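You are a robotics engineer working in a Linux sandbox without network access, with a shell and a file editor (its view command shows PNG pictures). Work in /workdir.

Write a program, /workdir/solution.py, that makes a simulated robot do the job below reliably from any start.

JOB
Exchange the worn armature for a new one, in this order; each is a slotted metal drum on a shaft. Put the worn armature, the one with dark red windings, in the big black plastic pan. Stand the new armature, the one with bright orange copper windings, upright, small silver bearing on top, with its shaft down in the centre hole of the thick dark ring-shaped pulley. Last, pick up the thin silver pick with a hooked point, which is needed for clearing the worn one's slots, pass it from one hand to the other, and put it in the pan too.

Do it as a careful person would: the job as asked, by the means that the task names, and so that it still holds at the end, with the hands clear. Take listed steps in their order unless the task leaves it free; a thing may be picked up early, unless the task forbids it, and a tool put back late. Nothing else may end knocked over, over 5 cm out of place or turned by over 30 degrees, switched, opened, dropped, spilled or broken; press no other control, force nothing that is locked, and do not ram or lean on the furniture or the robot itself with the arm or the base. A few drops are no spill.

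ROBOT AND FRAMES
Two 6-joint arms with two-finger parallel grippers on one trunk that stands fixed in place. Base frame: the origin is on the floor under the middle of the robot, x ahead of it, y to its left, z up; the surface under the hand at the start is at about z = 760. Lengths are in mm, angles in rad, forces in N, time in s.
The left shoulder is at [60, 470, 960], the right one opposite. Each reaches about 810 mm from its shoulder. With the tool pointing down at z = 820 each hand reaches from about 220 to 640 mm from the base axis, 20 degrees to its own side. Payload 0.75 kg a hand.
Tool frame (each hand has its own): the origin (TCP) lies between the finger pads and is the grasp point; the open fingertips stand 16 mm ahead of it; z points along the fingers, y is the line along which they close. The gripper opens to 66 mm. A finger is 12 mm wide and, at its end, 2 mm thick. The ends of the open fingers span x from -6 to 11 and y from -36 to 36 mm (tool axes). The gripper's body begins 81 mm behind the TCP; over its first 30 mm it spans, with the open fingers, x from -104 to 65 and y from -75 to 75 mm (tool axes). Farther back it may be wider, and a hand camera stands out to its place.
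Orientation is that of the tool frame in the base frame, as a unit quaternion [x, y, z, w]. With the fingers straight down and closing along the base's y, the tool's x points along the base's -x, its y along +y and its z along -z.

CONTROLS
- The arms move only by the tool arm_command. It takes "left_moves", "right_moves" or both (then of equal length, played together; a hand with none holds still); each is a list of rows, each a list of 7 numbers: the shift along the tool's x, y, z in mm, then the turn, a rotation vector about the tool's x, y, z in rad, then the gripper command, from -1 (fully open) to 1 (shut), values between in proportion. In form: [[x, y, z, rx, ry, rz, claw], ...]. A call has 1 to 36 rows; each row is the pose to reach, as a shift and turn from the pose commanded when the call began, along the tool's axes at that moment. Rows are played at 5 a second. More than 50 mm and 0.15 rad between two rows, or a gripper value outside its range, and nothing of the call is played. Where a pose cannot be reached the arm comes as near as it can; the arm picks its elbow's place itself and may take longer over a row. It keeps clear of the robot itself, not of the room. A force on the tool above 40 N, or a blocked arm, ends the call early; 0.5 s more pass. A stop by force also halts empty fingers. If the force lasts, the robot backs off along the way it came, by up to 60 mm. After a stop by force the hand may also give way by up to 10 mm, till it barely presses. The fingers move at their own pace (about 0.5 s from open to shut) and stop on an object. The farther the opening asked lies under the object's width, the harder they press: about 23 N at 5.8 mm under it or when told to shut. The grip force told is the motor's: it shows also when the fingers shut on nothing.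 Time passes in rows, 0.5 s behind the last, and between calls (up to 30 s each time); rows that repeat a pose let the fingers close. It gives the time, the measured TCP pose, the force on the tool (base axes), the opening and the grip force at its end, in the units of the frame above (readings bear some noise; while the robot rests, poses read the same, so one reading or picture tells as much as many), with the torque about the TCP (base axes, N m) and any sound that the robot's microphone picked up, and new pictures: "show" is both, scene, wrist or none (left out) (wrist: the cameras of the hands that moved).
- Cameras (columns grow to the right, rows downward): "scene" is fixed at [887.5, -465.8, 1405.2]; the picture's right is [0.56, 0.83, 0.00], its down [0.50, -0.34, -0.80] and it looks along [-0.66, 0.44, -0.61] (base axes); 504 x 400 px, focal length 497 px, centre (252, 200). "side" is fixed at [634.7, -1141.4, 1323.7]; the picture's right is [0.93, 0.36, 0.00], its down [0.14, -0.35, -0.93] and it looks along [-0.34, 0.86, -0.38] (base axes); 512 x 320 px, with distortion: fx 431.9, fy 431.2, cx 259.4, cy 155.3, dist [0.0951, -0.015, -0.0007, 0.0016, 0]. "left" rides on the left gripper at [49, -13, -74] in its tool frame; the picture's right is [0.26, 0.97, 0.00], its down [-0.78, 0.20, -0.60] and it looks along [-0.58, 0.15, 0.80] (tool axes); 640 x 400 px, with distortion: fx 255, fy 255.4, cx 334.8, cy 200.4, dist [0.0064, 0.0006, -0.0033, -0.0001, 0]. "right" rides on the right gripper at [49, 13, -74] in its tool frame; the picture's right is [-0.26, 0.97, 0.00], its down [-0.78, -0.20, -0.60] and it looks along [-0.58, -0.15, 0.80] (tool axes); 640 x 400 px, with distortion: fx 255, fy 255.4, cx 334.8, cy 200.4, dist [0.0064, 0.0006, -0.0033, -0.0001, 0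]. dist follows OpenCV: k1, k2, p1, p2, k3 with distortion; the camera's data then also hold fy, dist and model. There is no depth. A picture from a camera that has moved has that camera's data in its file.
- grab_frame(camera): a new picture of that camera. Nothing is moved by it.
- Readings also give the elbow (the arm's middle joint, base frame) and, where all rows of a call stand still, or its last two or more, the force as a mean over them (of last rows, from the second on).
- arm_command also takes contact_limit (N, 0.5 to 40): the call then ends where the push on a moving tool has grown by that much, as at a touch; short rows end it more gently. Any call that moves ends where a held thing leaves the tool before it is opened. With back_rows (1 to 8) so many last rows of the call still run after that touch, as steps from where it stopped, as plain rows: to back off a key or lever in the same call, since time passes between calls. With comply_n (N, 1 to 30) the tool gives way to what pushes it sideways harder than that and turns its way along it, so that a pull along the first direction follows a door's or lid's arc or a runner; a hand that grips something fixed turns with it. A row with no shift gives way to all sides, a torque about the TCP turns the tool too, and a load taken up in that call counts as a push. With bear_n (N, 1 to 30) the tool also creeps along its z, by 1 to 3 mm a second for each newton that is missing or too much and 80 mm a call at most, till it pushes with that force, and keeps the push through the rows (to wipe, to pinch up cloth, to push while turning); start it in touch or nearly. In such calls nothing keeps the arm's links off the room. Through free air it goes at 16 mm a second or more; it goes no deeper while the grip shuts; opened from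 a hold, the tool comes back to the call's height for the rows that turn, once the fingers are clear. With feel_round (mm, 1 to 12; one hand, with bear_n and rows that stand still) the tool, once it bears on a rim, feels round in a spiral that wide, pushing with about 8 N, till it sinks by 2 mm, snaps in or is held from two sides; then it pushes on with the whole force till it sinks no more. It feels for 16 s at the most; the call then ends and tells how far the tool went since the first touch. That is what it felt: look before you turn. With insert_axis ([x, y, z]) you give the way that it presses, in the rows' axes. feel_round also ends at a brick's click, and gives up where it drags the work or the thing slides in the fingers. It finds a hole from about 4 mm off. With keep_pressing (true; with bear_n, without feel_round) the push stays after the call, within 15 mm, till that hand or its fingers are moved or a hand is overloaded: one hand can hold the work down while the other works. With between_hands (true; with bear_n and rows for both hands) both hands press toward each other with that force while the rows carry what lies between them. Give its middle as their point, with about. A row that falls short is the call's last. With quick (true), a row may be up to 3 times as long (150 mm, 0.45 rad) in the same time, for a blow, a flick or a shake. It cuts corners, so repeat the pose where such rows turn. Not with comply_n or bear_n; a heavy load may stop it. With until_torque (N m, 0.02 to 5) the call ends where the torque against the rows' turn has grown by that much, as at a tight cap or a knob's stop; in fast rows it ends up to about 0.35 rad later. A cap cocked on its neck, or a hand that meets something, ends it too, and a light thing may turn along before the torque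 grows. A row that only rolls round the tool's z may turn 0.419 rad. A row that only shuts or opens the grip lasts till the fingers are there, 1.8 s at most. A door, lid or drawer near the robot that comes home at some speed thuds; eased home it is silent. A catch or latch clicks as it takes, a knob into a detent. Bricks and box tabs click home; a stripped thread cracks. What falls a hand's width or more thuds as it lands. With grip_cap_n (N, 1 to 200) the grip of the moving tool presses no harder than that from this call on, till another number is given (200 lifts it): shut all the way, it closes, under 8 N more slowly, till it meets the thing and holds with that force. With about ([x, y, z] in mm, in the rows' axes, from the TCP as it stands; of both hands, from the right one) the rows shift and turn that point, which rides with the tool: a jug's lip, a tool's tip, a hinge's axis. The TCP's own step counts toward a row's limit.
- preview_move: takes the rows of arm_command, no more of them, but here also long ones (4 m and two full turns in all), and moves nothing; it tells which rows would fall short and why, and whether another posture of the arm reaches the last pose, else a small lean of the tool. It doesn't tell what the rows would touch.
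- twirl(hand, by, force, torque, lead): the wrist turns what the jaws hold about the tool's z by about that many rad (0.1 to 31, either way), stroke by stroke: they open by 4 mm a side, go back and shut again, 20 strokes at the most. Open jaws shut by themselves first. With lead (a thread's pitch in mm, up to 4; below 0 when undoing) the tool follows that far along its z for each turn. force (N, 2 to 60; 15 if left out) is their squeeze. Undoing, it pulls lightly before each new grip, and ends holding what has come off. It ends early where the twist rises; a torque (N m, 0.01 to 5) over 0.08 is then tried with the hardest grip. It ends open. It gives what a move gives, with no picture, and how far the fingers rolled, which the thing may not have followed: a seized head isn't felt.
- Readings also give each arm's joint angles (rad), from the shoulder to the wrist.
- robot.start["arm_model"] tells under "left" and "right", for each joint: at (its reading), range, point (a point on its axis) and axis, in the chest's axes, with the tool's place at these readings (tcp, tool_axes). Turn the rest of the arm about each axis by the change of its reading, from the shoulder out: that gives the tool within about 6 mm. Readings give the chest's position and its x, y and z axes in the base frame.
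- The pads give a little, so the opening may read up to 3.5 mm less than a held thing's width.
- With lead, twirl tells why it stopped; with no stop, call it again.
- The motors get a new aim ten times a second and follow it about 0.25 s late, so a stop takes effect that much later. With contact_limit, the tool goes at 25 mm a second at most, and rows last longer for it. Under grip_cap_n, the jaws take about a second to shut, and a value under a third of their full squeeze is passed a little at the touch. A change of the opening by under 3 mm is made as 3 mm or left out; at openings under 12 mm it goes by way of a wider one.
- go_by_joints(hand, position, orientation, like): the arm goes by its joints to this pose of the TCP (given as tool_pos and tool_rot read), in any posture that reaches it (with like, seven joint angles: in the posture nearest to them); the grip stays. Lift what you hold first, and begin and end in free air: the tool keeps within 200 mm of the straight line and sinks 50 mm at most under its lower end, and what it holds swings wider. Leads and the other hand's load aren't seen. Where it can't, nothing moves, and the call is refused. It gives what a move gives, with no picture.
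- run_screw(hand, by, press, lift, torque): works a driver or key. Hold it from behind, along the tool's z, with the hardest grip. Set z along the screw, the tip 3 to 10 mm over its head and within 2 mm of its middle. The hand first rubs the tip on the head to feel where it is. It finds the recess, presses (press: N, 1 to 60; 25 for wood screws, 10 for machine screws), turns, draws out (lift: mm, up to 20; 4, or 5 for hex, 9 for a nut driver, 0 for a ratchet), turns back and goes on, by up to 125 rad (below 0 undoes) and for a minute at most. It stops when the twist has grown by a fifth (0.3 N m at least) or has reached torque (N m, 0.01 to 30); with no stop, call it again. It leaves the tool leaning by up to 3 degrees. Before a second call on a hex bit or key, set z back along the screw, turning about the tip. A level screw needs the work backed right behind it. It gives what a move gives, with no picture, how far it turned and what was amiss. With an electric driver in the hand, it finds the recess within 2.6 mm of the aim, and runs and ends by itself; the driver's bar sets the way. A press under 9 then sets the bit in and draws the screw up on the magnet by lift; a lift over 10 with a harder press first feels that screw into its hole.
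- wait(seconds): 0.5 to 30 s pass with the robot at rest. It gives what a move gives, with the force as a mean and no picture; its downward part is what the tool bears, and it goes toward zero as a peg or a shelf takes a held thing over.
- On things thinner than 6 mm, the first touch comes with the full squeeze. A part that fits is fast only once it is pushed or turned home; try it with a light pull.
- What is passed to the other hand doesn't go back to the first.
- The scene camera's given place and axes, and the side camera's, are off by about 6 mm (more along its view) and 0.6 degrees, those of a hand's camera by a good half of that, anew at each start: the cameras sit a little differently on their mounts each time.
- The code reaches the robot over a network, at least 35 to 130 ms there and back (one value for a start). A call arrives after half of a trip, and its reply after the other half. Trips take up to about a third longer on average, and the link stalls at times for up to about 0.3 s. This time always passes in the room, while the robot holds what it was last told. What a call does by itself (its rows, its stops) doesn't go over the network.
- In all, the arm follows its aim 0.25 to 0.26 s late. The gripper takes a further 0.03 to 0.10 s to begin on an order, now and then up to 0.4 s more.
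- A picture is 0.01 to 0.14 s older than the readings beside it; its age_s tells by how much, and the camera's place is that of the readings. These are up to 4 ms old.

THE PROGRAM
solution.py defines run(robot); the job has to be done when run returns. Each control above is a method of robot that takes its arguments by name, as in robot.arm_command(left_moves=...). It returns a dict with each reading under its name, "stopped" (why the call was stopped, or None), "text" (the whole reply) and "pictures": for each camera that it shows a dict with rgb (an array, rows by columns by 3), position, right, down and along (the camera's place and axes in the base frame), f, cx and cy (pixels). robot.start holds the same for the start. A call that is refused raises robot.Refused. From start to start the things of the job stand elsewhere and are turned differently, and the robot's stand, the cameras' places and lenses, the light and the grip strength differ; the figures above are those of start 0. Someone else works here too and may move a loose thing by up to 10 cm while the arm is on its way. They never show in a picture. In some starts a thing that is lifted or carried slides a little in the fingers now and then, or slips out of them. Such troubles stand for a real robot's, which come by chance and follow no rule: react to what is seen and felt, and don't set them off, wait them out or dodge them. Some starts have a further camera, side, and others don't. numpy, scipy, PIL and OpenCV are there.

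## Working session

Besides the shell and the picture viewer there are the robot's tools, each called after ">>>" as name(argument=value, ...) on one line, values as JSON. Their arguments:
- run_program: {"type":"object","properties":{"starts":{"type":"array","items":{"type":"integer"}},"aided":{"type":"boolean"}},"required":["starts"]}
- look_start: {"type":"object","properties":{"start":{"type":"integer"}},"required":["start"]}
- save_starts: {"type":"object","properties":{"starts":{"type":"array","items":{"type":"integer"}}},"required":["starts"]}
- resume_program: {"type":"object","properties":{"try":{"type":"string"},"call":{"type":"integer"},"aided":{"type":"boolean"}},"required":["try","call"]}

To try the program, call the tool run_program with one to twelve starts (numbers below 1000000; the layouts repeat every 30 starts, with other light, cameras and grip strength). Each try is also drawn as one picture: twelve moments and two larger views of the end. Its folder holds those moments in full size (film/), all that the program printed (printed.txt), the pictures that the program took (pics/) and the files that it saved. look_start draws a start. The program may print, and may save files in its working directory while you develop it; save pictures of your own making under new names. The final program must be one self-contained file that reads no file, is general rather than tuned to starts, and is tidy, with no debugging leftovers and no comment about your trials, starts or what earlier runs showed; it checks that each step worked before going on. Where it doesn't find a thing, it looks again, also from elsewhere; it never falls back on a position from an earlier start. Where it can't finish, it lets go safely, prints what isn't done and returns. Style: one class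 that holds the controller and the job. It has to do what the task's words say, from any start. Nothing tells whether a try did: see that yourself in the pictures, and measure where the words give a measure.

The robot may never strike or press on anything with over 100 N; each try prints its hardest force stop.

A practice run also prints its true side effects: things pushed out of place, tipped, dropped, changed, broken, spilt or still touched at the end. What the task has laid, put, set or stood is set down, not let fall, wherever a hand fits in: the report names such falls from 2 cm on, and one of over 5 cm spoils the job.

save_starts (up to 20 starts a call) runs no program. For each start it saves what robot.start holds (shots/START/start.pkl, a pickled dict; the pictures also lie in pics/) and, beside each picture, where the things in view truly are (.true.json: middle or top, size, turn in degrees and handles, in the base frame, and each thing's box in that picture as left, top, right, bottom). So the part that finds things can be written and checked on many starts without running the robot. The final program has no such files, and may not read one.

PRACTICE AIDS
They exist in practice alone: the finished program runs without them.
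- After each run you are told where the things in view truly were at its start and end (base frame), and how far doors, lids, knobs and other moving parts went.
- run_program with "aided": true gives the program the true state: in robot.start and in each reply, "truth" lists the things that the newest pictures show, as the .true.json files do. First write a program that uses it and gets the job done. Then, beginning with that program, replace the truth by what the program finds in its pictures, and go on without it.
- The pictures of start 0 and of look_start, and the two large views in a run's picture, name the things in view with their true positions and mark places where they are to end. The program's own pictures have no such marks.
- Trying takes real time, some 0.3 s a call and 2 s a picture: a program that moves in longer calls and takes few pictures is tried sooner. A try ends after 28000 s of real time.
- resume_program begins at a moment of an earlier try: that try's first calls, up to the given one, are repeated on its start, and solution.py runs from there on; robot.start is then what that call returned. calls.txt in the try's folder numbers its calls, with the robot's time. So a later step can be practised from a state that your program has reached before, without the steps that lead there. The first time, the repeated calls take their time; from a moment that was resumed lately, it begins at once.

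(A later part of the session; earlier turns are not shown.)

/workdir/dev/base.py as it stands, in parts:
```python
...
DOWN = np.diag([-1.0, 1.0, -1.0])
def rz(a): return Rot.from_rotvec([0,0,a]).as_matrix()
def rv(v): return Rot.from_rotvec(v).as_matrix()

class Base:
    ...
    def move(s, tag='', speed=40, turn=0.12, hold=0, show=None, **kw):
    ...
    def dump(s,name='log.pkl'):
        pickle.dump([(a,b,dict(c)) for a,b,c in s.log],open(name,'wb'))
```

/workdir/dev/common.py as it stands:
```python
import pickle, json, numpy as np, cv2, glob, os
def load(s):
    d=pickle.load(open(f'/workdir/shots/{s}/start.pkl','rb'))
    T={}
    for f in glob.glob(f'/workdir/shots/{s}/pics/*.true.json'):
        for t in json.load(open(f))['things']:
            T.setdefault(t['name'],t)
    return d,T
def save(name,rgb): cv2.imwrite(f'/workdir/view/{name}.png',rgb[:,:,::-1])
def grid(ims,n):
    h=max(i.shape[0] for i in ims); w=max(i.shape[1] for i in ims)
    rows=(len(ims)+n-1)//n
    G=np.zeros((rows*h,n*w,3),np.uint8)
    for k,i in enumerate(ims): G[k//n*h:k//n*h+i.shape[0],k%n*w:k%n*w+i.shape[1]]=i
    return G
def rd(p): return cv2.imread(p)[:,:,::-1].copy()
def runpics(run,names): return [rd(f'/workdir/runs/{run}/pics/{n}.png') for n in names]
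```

View /workdir/view/a.png

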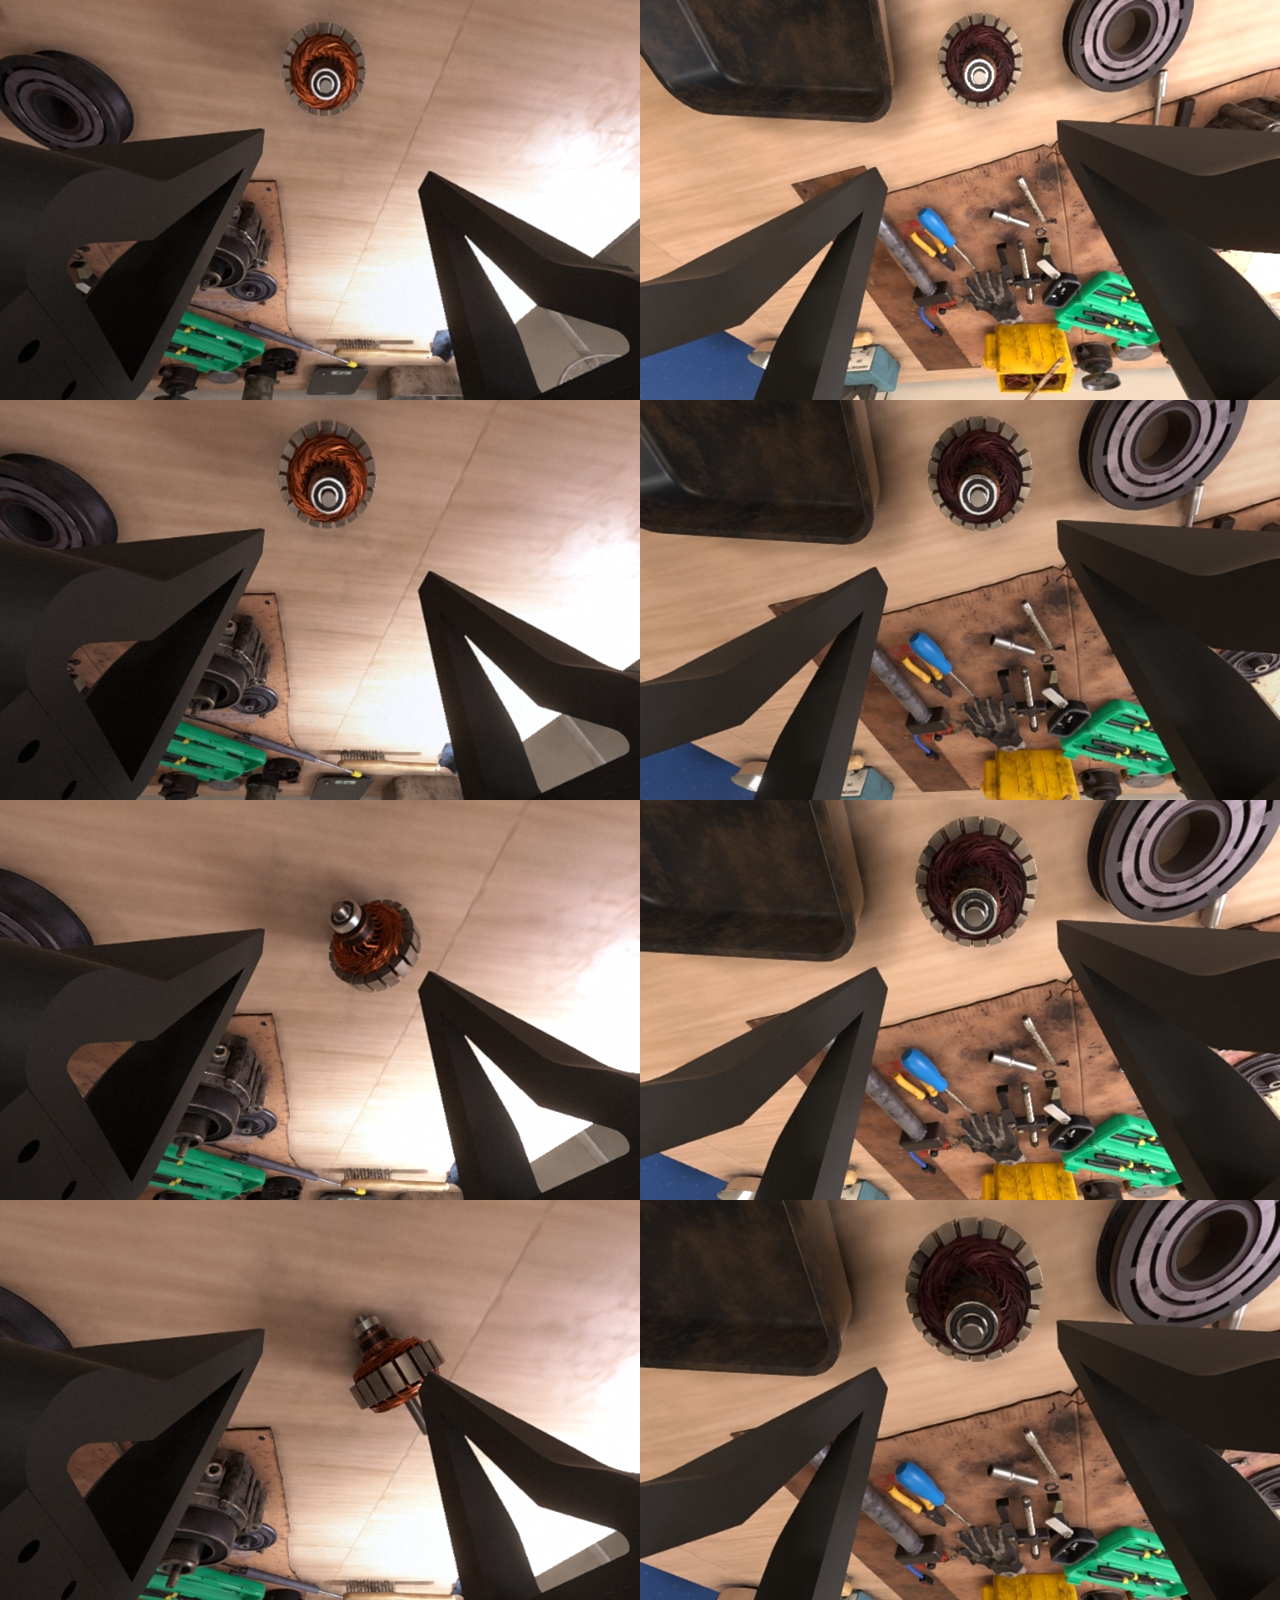

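```bash
cd /workdir/dev; python3 -c "
from common import *
save('a',grid(runpics('003_start0',['010_left','010_right','015_left','017_left','020_left','021_left','025_left','027_left']),2))
"
```

```text
(no output)
```

View /workdir/view/a.png

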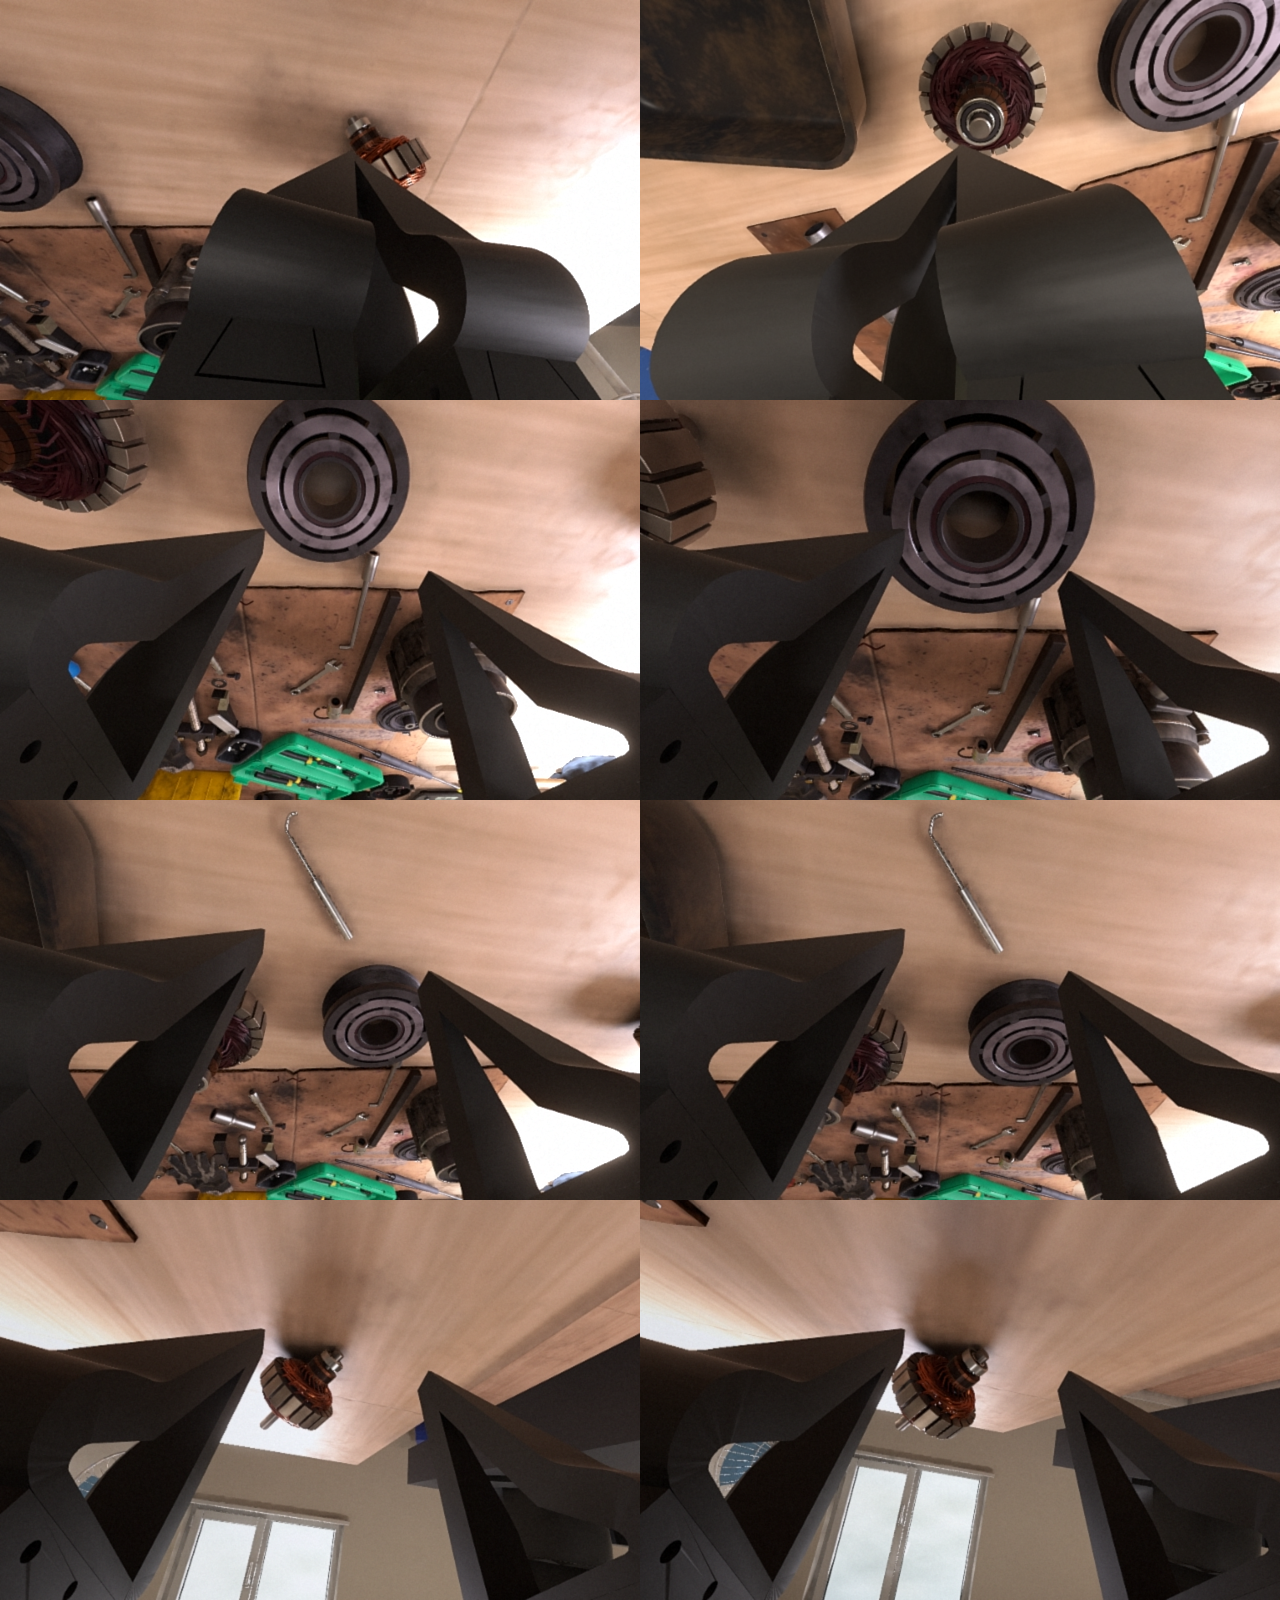

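```bash
cd /workdir; cat >> dev/base.py <<'E'

SH={'left':np.array([60.,470,960]),'right':np.array([60.,-470,960])}
def orient(yaw,pitch=0,roll=0):
    """fingers lean by pitch towards the direction yaw"""
    return rz(yaw)@rv([0,-pitch,0])@rv([roll,0,0])@DOWN
def az(h,p): return np.arctan2(p[1]-SH[h][1],p[0]-SH[h][0])
def camto(h,target,dist,R):
    """TCP position that puts target on the camera axis, tipped 15 deg to the picture's top"""
    c=np.array([49,-13 if h=='left' else 13,-74.]); d=np.array([-0.35,0.1 if h=='left' else -0.1,0.93])
    return np.array(target)-R@(c+d*dist)
E
cat > dev/exp2.py <<'E'
def run(robot):
    b=Base(robot)
    T=b.truth
    na=np.array(T['new armature']['centre']); wa=np.array(T['armature']['centre']); pu=np.array(T['pulley']['centre']); pk=np.array(T['hook pick']['centre']); pan=np.array(T['drain pan']['centre'])
    b.move('park',left=([250,450,1050],orient(0),-1))
    for tgt,name in ((wa,'wa'),):
        for pitch,dist in ((0,260),(0.4,220),(0.8,200),(0.9,150)):
            R=orient(az('right',tgt),pitch)
            b.move('%s_%.1f'%(name,pitch),right=(camto('right',tgt+[0,0,20],dist,R),R,-1),show='wrist',hold=1)
    b.move('park',right=([300,-300,1050],orient(0.5),-1))
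    for pitch,dist in ((0,400),(0,280)):
        R=orient(az('right',pan),pitch)
        b.move('pan',right=(camto('right',pan,dist,R),R,-1),show='both',hold=1)
    b.move('park',right=([250,-450,1050],orient(0),-1))
    for pitch,dist in ((0,300),(0.4,220),(0.8,200),(1.1,170),(1.2,150)):
        tgt=np.array(b.truth['new armature']['centre'])
        R=orient(az('left',tgt)+0.6,pitch)
        b.move('na_%.1f'%(pitch),left=(camto('left',tgt+[0,0,15],dist,R),R,-1),show='both',hold=1)
    b.move('up',left=(b.cmd['left'][0]+[0,0,150],None,-1))
    for pitch,dist in ((0,300),(0.4,220),(0.0,150)):
        R=orient(az('left',pu),pitch)
        b.move('pu_%.1f'%(pitch),left=(camto('left',pu,dist,R),R,-1),show='wrist',hold=1)
    b.move('up',left=(b.cmd['left'][0]+[0,0,150],None,-1))
    for pitch,dist in ((0,250),(0.0,140)):
        R=orient(az('left',pk),pitch)
        b.move('pk_%.1f'%(pitch),left=(camto('left',pk,dist,R),R,-1),show='wrist',hold=1)
    b.dump()
E
cat dev/base.py dev/exp2.py > solution.py
cd dev; python3 -c "
from common import *
from base import *
for s in range(30):
    d,T=load(s)
    o=[]
    for n in ['armature','drain pan','new armature','pulley','hook pick']:
        c=np.array(T[n]['centre']); o.append('%s L%d R%d'%(n[:6],np.linalg.norm((c-SH['left'])[:2]),np.linalg.norm((c-SH['right'])[:2])))
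    print(s,' | '.join(o),'pick rel',int((T['hook pick']['yaw']-np.degrees(az('left',c))+90)%180-90), 'pick-pulley %d'%np.linalg.norm((c-T['pulley']['centre'])[:2]))
"
```

```text
0 armatu L658 R517 | drain  L791 R335 | new ar L310 R828 | pulley L553 R632 | hook p L549 R515 pick rel -76 pick-pulley 129
1 armatu L620 R568 | drain  L738 R328 | new ar L376 R767 | pulley L516 R674 | hook p L554 R497 pick rel -63 pick-pulley 181
2 armatu L745 R481 | drain  L891 R331 | new ar L469 R625 | pulley L662 R586 | hook p L625 R463 pick rel -74 pick-pulley 145
3 armatu L719 R579 | drain  L866 R377 | new ar L355 R819 | pulley L586 R662 | hook p L468 R606 pick rel -14 pick-pulley 154
4 armatu L646 R560 | drain  L743 R380 | new ar L377 R773 | pulley L516 R674 | hook p L501 R512 pick rel -26 pick-pulley 194
5 armatu L801 R432 | drain  L927 R284 | new ar L568 R608 | pulley L674 R516 | hook p L602 R448 pick rel 40 pick-pulley 129
6 armatu L634 R538 | drain  L829 R412 | new ar L435 R781 | pulley L586 R662 | hook p L600 R447 pick rel 43 pick-pulley 225
7 armatu L578 R561 | drain  L719 R395 | new ar L422 R834 | pulley L516 R674 | hook p L486 R539 pick rel 79 pick-pulley 170
8 armatu L778 R543 | drain  L957 R415 | new ar L463 R701 | pulley L662 R586 | hook p L575 R506 pick rel 43 pick-pulley 143
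9 armatu L764 R394 | drain  L935 R294 | new ar L517 R729 | pulley L662 R586 | hook p L504 R539 pick rel -39 pick-pulley 195
10 armatu L692 R583 | drain  L802 R367 | new ar L357 R818 | pulley L586 R662 | hook p L598 R499 pick rel 48 pick-pulley 167
11 armatu L658 R403 | drain  L867 R283 | new ar L444 R680 | pulley L592 R592 | hook p L569 R449 pick rel 68 pick-pulley 178
12 armatu L755 R488 | drain  L929 R373 | new ar L492 R568 | pulley L662 R586 | hook p L622 R467 pick rel -82 pick-pulley 143
13 armatu L750 R535 | drain  L726 R383 | new ar L448 R734 | pulley L586 R662 | hook p L572 R522 pick rel 4 pick-pulley 151
14 armatu L545 R529 | drain  L760 R364 | new ar L317 R796 | pulley L516 R674 | hook p L441 R576 pick rel -20 pick-pulley 169
15 armatu L652 R455 | drain  L837 R299 | new ar L389 R803 | pulley L592 R592 | hook p L439 R594 pick rel -18 pick-pulley 169
16 armatu L701 R556 | drain  L821 R406 | new ar L398 R823 | pulley L586 R662 | hook p L543 R603 pick rel -47 pick-pulley 83
17 armatu L620 R568 | drain  L804 R356 | new ar L350 R692 | pulley L516 R674 | hook p L531 R540 pick rel 0 pick-pulley 140
18 armatu L657 R459 | drain  L888 R308 | new ar L398 R719 | pulley L592 R592 | hook p L476 R581 pick rel 13 pick-pulley 131
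19 armatu L639 R522 | drain  L869 R362 | new ar L370 R846 | pulley L586 R662 | hook p L571 R504 pick rel -9 pick-pulley 173
20 armatu L792 R448 | drain  L954 R283 | new ar L476 R716 | pulley L674 R516 | hook p L537 R485 pick rel 49 pick-pulley 173
21 armatu L766 R516 | drain  L881 R341 | new ar L472 R664 | pulley L662 R586 | hook p L629 R445 pick rel -10 pick-pulley 164
22 armatu L671 R521 | drain  L858 R408 | new ar L350 R794 | pulley L586 R662 | hook p L529 R594 pick rel -18 pick-pulley 103
23 armatu L715 R557 | drain  L877 R413 | new ar L407 R727 | pulley L586 R662 | hook p L589 R463 pick rel -34 pick-pulley 212
24 armatu L654 R514 | drain  L807 R343 | new ar L444 R768 | pulley L553 R632 | hook p L589 R458 pick rel 80 pick-pulley 179
25 armatu L659 R547 | drain  L782 R346 | new ar L360 R802 | pulley L586 R662 | hook p L480 R568 pick rel 61 pick-pulley 178
26 armatu L768 R516 | drain  L967 R326 | new ar L519 R611 | pulley L662 R586 | hook p L649 R473 pick rel -12 pick-pulley 121
27 armatu L629 R607 | drain  L803 R353 | new ar L329 R822 | pulley L516 R674 | hook p L540 R487 pick rel 0 pick-pulley 200
28 armatu L648 R553 | drain  L778 R382 | new ar L357 R856 | pulley L586 R662 | hook p L384 R709 pick rel 22 pick-pulley 202
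29 armatu L628 R586 | drain  L809 R321 | new ar L312 R896 | pulley L516 R674 | hook p L447 R626 pick rel -44 pick-pulley 105
```

>>> run_program(starts=[4], aided=true)

```text
start 4: the program ran to its end; ended at 35 s after 21 calls; force stops 0; side effects: none; picture: runs/004_start4/film.png
truly, at the start (base frame, mm): armature middle [437.0, -55.0, 815.0], turned 2.0 degrees; drain pan middle [344.0, -217.0, 789.0], turned 16.0 degrees; new armature middle [361.0, 243.0, 815.0], turned 6.0 degrees; pulley bore top [420.0, 100.0, 763.0], turned -90.0 degrees; hook pick middle [250.0, 6.0, 764.0], turned -94.0 degrees; new armature bearing middle [361.0, 243.0, 859.0], turned to -0.0 degrees (shut 0.0, open 360.0); pulley middle [420.0, 100.0, 778.0], turned -90.0 degrees; pulley bearing middle [420.0, 100.0, 781.0], turned to -0.0 degrees (shut 0.0, open 360.0); armature bearing middle [437.0, -55.0, 859.0], turned to -0.0 degrees (shut 0.0, open 360.0); scorched slot wedge middle [410.0, -76.0, 829.0], turned 2.0 degrees; scorched slot wedge middle [404.0, -46.0, 829.0], turned 2.0 degrees; slot wedge middle [425.0, -23.0, 814.0], turned 2.0 degrees; slot wedge middle [416.0, -28.0, 814.0], turned 2.0 degrees; slot wedge middle [408.0, -36.0, 814.0], turned 2.0 degrees; compressor shaft middle [576.0, 254.0, 878.0], turned to -0.0 degrees (shut 0.0, open 360.0); socket wrench middle [534.0, 150.0, 768.0], turned 4.0 degrees
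truly, at the end (base frame, mm): armature middle [437.0, -55.0, 815.0], turned 2.0 degrees; drain pan middle [344.0, -217.0, 789.0], turned 16.0 degrees; new armature middle [361.0, 243.0, 815.0], turned 6.0 degrees; pulley bore top [420.0, 100.0, 763.0], turned -90.0 degrees; hook pick middle [250.0, 6.0, 764.0], turned -94.0 degrees; scorched slot wedge middle [410.0, -76.0, 829.0], turned 2.0 degrees; slot wedge middle [418.0, -84.0, 814.0], turned 2.0 degrees; pulley middle [420.0, 100.0, 778.0], turned -90.0 degrees; pulley bearing middle [420.0, 100.0, 781.0], turned to -0.0 degrees (shut 0.0, open 360.0); armature bearing middle [437.0, -55.0, 859.0], turned to -0.0 degrees (shut 0.0, open 360.0); slot wedge middle [428.0, -88.0, 814.0], turned 2.0 degrees; new armature bearing middle [361.0, 243.0, 859.0], turned to -0.0 degrees (shut 0.0, open 360.0); socket wrench middle [534.0, 150.0, 768.0], turned 4.0 degrees; extension bar middle [614.0, -6.0, 770.0], turned -164.0 degrees; deep socket middle [642.0, -44.0, 773.0], turned -129.0 degrees; compressor shaft middle [576.0, 254.0, 878.0], turned to -0.0 degrees (shut 0.0, open 360.0)
truly, parts that move: new armature bearing turns from 0 (shut) to 360 (open) degrees: -0 at the start, -0 to -0 on the way, -0 at the end; pulley bearing turns from 0 (shut) to 360 (open) degrees: -0 at the start, -0 to -0 on the way, -0 at the end; armature bearing turns from 0 (shut) to 360 (open) degrees: -0 at the start, -0 to -0 on the way, -0 at the end; compressor shaft turns from 0 (shut) to 360 (open) degrees: -0 at the start, -0 to -0 on the way, -0 at the end
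1, -1.1, 5.3] gap 66.0 0.1 None
wa_0.0 right t 4.3 cmd [ 399.1  -77.3 1002.8] err [-3.2 -3.3  1.2] [ 0.    0.   -0.21] F [-16.6, -20.2, -7.6] gap 66.0 0.1 None
wa_0.4 right t 5.9 cmd [ 378.8 -105.7  944.4] err [ -0.5   1.1 -10. ] [-0.81  0.87 -0.03] F [11.9, 14.3, 0.3] gap 66.0 0.0 None
wa_0.8 right t 7.5 cmd [ 368.  -120.6  898. ] err [ 2.3  0.6 -4.4] [-0.88  0.96  0.23] F [8.0, 9.4, -2.8] gap 66.0 0.0 None
wa_0.9 right t 8.3 cmd [399.6 -93.2 873. ] err [-28.6 -26.2  21.8] [-4.61  4.64  0.16] F [7.5, 8.7, -1.2] gap 66.0 0.1 None
park right t 10.8 cmd [ 300. -300. 1050.] err [-15.4  -9.5  39.9] [-4.28  4.71  0.59] F [-1.0, 0.5, -9.1] gap 66.0 0.0 None
pan right t 12.0 cmd [ 258.1 -257.4 1087. ] err [-13.4 -12.8  46.2] [-4.41  3.84 -0.4 ] F [-5.5, -7.0, -10.4] gap 66.0 0.1 None
pan right t 13.4 cmd [ 297.4 -238.4  975.4] err [-22.6 -15.7  49.1] [-3.45  3.59  0.03] F [0.7, 3.1, 7.8] gap 66.0 0.1 None
park right t 15.3 cmd [ 250. -450. 1050.] err [-14.  -12.3  55.2] [-3.32  5.04  0.69] F [-0.5, 0.7, -9.9] gap 66.0 0.1 None
na_0.0 left t 17.3 cmd [ 304.3  228.6 1035. ] err [-4.9  1.9  3.1] [-0.46 -0.1   0.35] F [-10.0, 10.6, -5.9] gap 66.0 0.1 None
na_0.4 left t 18.9 cmd [284.  237.5 939.4] err [ 0.1 -1.8 -2.1] [0.61 0.64 0.31] F [9.2, -12.9, 1.0] gap 66.0 0.0 None
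na_0.8 left t 20.6 cmd [265.8 240.4 893. ] err [ 2.3 -3.7  5.4] [-1.3  -0.18  0.11] F [2.4, -1.6, 5.3] gap 66.0 0.1 None
na_1.1 left t 22.0 cmd [281.2 242.7 858.8] err [ 2.5 -4.6  6. ] [-0.93 -0.2   0.2 ] F [2.0, -3.1, 7.8] gap 66.0 0.1 None
na_1.2 left t 23.0 cmd [298.7 243.9 850.5] err [ 1.  -1.5  4.5] [-0.35  0.05 -0.09] F [-3.2, 6.4, 8.9] gap 66.0 0.0 None
up left t 24.4 cmd [ 298.7  243.9 1000.5] err [-0.4  1.  -6. ] [ 1.05  0.17 -0.11] F [1.6, 1.7, -10.8] gap 66.0 0.1 None
pu_0.0 left t 27.5 cmd [368.8 128.3 983. ] err [-1.7  0.9  3.5] [-0.19 -0.17 -0.12] F [-14.7, 15.0, -7.3] gap 66.0 0.0 None
pu_0.4 left t 29.1 cmd [360.1 148.7 887.4] err [-1.7 -0.8 -7. ] [ 0.96  1.23 -0.13] F [11.5, -13.1, -3.0] gap 66.0 0.1 None
pu_0.0 left t 30.7 cmd [416.1 101.1 843.5] err [-2.4 -1.1  3.8] [-0.34 -0.23 -0.01] F [-16.5, 17.1, -0.1] gap 66.0 0.1 None
up left t 32.1 cmd [416.1 101.1 993.5] err [  0.5  -0.8 -19.3] [ 1.35  1.42 -0.01] F [-2.2, 0.8, -8.3] gap 66.0 0.1 None
pk_0.0 left t 34.0 cmd [224.3  37.1 922.5] err [ 0.6  0.4 -9.4] [1.53 0.22 0.26] F [7.9, -20.6, 1.0] gap 66.0 0.1 None
pk_0.0 left t 35.4 cmd [249.1   5.6 820.2] err [-2.7  2.5  1.9] [ 0.44 -0.16  0.32] F [-7.2, 17.0, 4.2] gap 66.0 0.1 None
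```

```bash
cd /workdir/dev; python3 -c "
from common import *
L=pickle.load(open('../runs/004_start4/log.pkl','rb'))
for tag,c,r in L[4:6]: print(tag, [l for l in r['text'].split('\n') if not l.startswith(('left','chest'))])
ims=[r['pictures'][h]['rgb'] for tag,c,r in L for h in ('left','right') if h in r['pictures'] and tag in('wa_0.9','na_0.8','na_1.1','na_1.2','pu_0.4','pk_0.0','pan')]
save('a',grid(ims[:2]+ims[3:],2)[:1600])
"
```

```text
wa_0.8 ['t: 7.5', 'right_tool_pos: [370.3, -120.0, 893.6]', 'right_tool_rot: [-0.376, 0.846, 0.155, 0.346]', 'right_ft_force: [8.0, 9.4, -2.8]', 'right_ft_torque: [-0.29, 0.14, -0.01]', 'right_finger_gap: 66.0', 'right_grasp_force: 0.0', 'right_joint angles: [0.848, 0.178, 0.0, 2.161, -0.227, 0.028, 0.236]', 'right_elbow: [133.9, -386.0, 1245.1]', "right joints allow a turn about the tool's z of: [3.491, -5.411]"]
wa_0.9 ['t: 8.3', 'right_tool_pos: [371.0, -119.4, 894.8]', 'right_tool_rot: [-0.374, 0.845, 0.158, 0.349]', 'right_ft_force: [7.5, 8.7, -1.2]', 'right_ft_torque: [-0.23, 0.19, -0.08]', 'right_finger_gap: 66.0', 'right_grasp_force: 0.1', 'right_joint angles: [0.846, 0.178, 0.0, 2.161, -0.227, 0.019, 0.239]', 'right_elbow: [133.9, -386.0, 1245.1]', "right hand out of reach, approached as far as the arm can: row 1 (row 1: the arm can't take that pose from this posture; short by 23.0 mm and 0.052 rad)", "right joints allow a turn about the tool's z of: [3.491, -5.411]"]
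```

View /workdir/view/a.png

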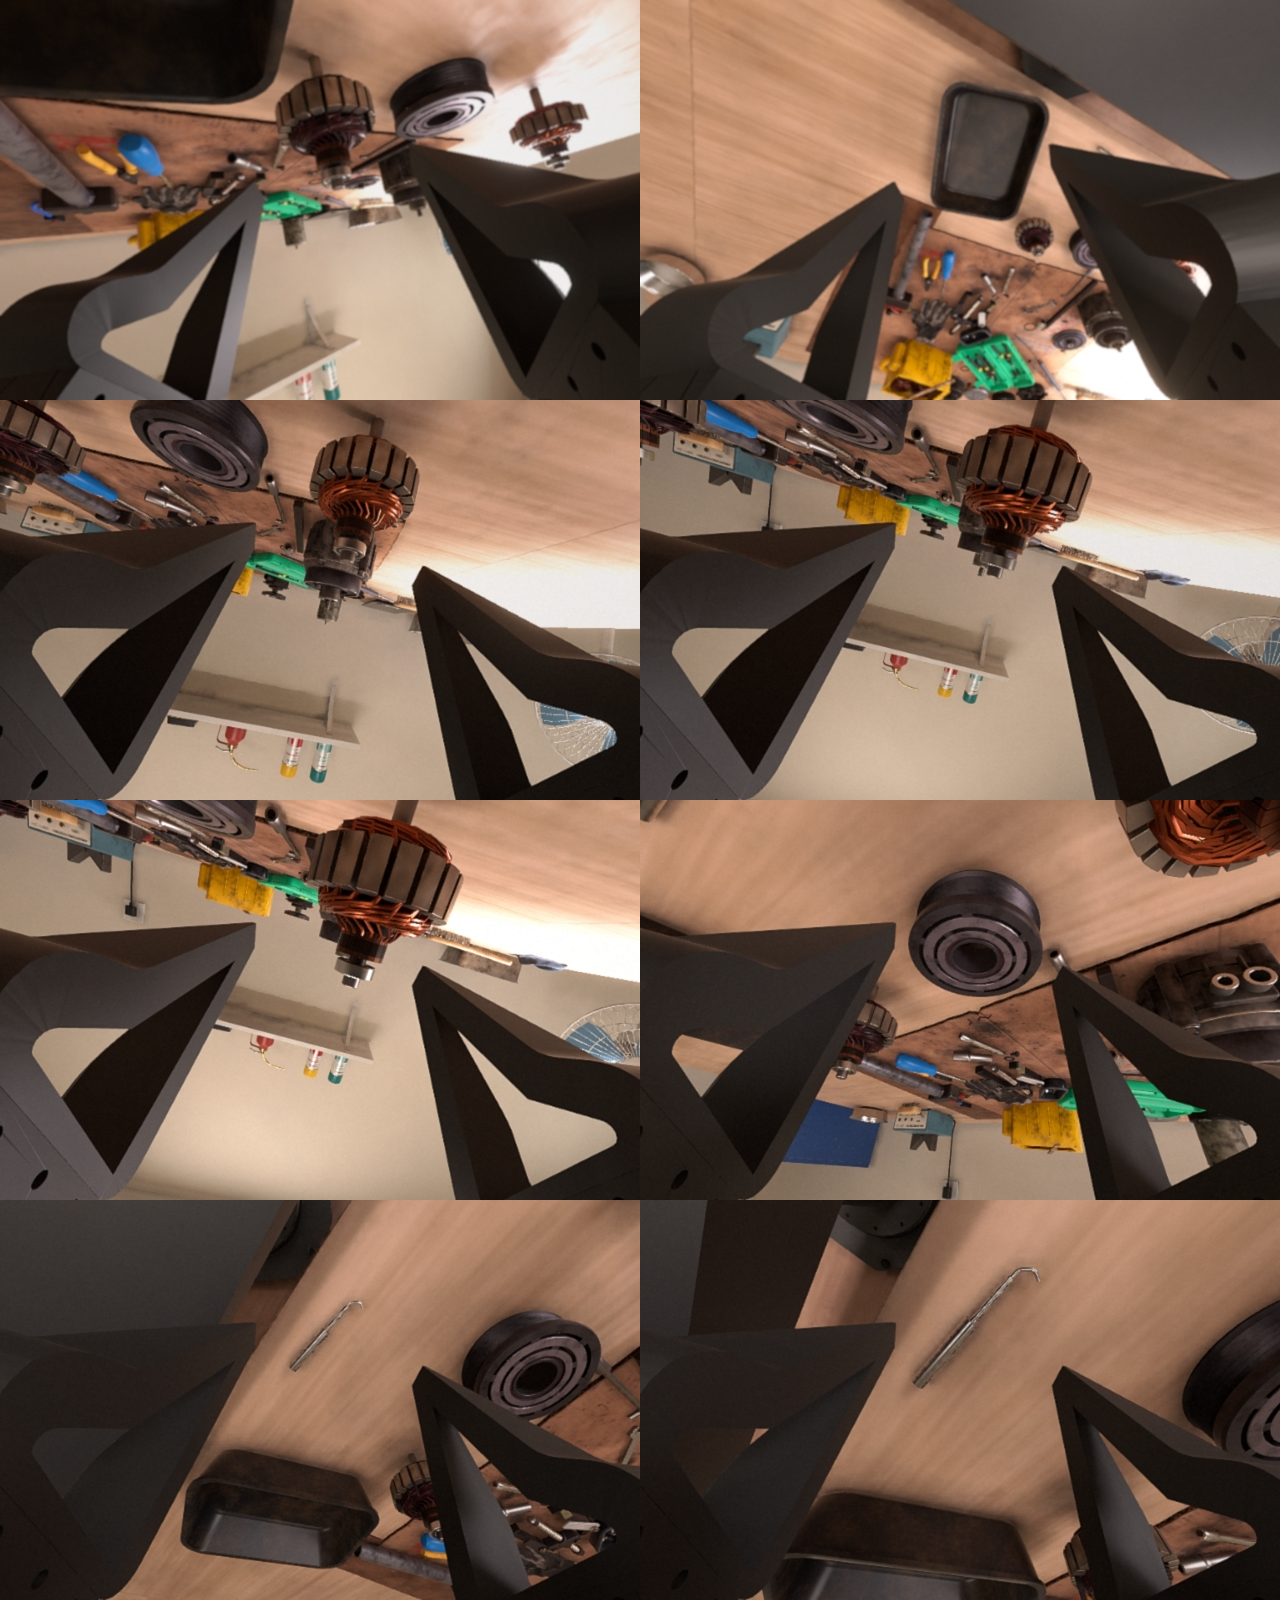

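```bash
cd /workdir/dev; cat >> common.py <<'E'
def proj(c,P):
    R=np.array([c['right'],c['down'],c['along']],float); q=(np.asarray(P,float)-c['position'])@R.T
    x=q[...,0]/q[...,2]; y=q[...,1]/q[...,2]
    if 'dist' in c:
        k1,k2,p1,p2,k3=c['dist']; r2=x*x+y*y; g=1+k1*r2+k2*r2*r2+k3*r2**3
        x,y=x*g+2*p1*x*y+p2*(r2+2*x*x), y*g+p1*(r2+2*y*y)+2*p2*x*y
    return np.stack([c['f']*x+c['cx'],c.get('fy',c['f'])*y+c['cy']],-1)
def rect(c,o,u,v,ur,vr,s):
    U,V=np.meshgrid(np.arange(ur[0],ur[1],1/s),np.arange(vr[1],vr[0],-1/s))
    p=proj(c,np.array(o)+U[...,None]*u+V[...,None]*v).astype(np.float32)
    return cv2.remap(c['rgb'],p[...,0],p[...,1],cv2.INTER_CUBIC)
def ticks(im,ur,vr,s,step=10):
    im=im.copy()
    for u in range(int(np.ceil(ur[0]/step))*step,int(ur[1]),step):
        x=int((u-ur[0])*s); cv2.putText(im,str(u),(x-8,12),0,0.35,(0,255,255),1)
        for v in range(int(np.ceil(vr[0]/step))*step,int(vr[1]),step): cv2.circle(im,(x,int((vr[1]-v)*s)),1,(0,255,255),-1)
    for v in range(int(np.ceil(vr[0]/step))*step,int(vr[1]),step): cv2.putText(im,str(v),(0,int((vr[1]-v)*s)+3),0,0.35,(0,255,255),1)
    return im
E
python3 -c "
from common import *
L=pickle.load(open('../runs/004_start4/log.pkl','rb'))
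ims=[]
for tag,c,r in L:
    if tag in('na_1.2','na_1.1'):
        c=r['pictures']['left']; o=np.array([361,243,760.]); d=o-c['position']; d[2]=0; d/=np.linalg.norm(d); u=np.cross(d,[0,0,1])
        print(c['position'])
        ims.append(ticks(rect(c,o,u,np.array([0,0,1.]),(-55,55),(-15,130),6),(-55,55),(-15,130),6))
c=[r for t,_,r in L if t=='pk_0.0'][1]['pictures']['left']
ims.append(ticks(rect(c,[250,6,764],np.array([1,0,0.]),np.array([0,1,0.]),(-55,55),(-60,60),6),(-55,55),(-60,60),6))
c=[r for t,_,r in L if t=='pu_0.0'][1]['pictures']['left']
ims.append(ticks(rect(c,[420,100,796],np.array([1,0,0.]),np.array([0,1,0.]),(-65,65),(-65,65),5),(-65,65),(-65,65),5))
save('a',grid(ims,2)[:1600])
"
```

```text
[195.1 228.2 854.7]
[212.6 232.8 836.9]
```

View /workdir/view/a.png

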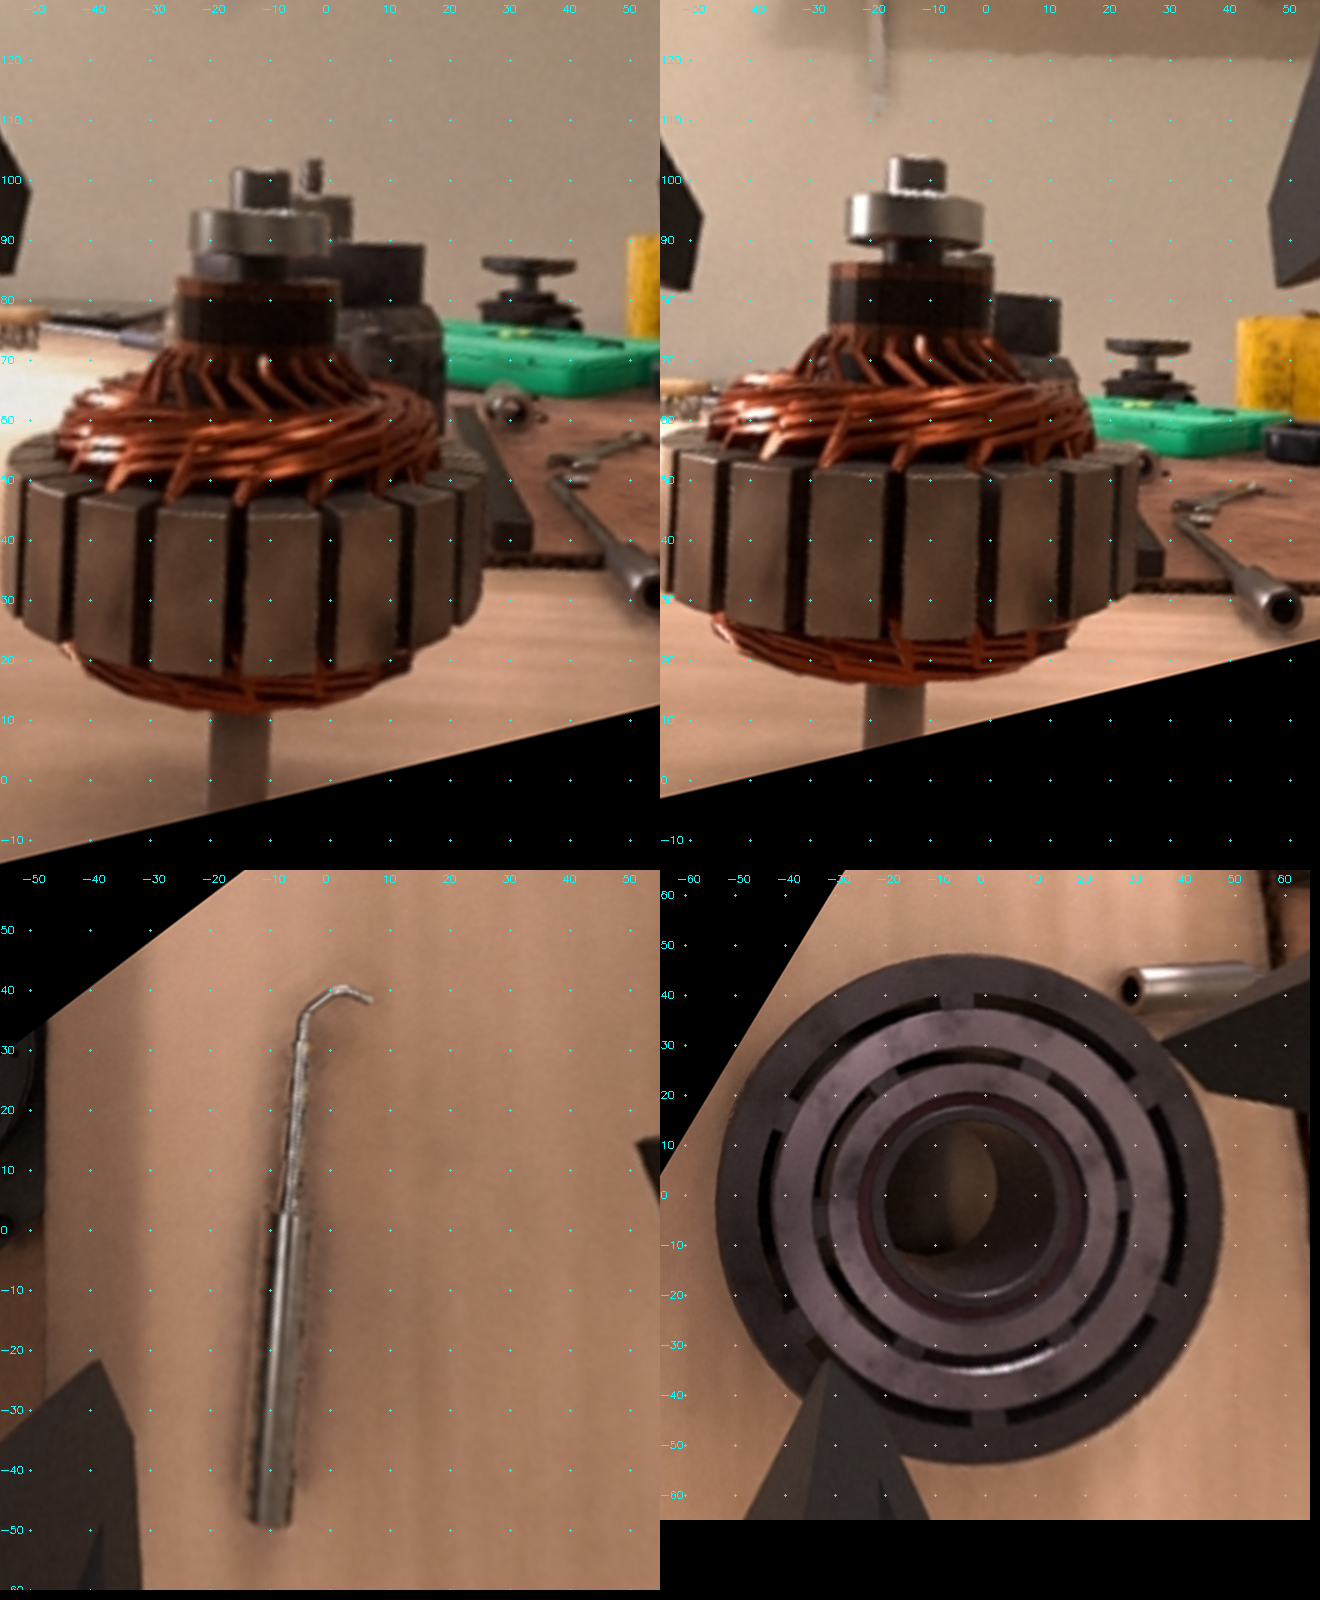

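```bash
cd /workdir
cd dev; python3 -c "
from common import *
ims=[]
for h in ('left','right'):
  for s in (0,4):
    im=load(s)[0]['pictures'][h]['rgb']
    c=im[100:280,180:500]
    c=(255*(c/255.)**0.55).astype(np.uint8)
    c=cv2.resize(c,None,fx=2.5,fy=2.5,interpolation=cv2.INTER_CUBIC)
    for x in range(180,500,20):
        cv2.putText(c,str(x),(int((x-180+.5)*2.5)-10,10),0,0.35,(0,255,255),1)
        for y in range(100,280,20): cv2.circle(c,(int((x-180+.5)*2.5),int((y-100+.5)*2.5)),1,(0,255,255),-1)
    for y in range(120,280,20): cv2.putText(c,str(y),(0,int((y-100+.5)*2.5)),0,0.35,(0,255,255),1)
    ims.append(c)
for h in ('left','right'):
    m=np.mean([np.clip(load(s)[0]['pictures'][h]['rgb'][...,0].astype(float),0,110) for s in range(40)],0)
    ims.append(np.repeat((m*2.3).astype(np.uint8)[...,None],3,2))
save('a',grid(ims,2))
"
```

```text
(no output)
```

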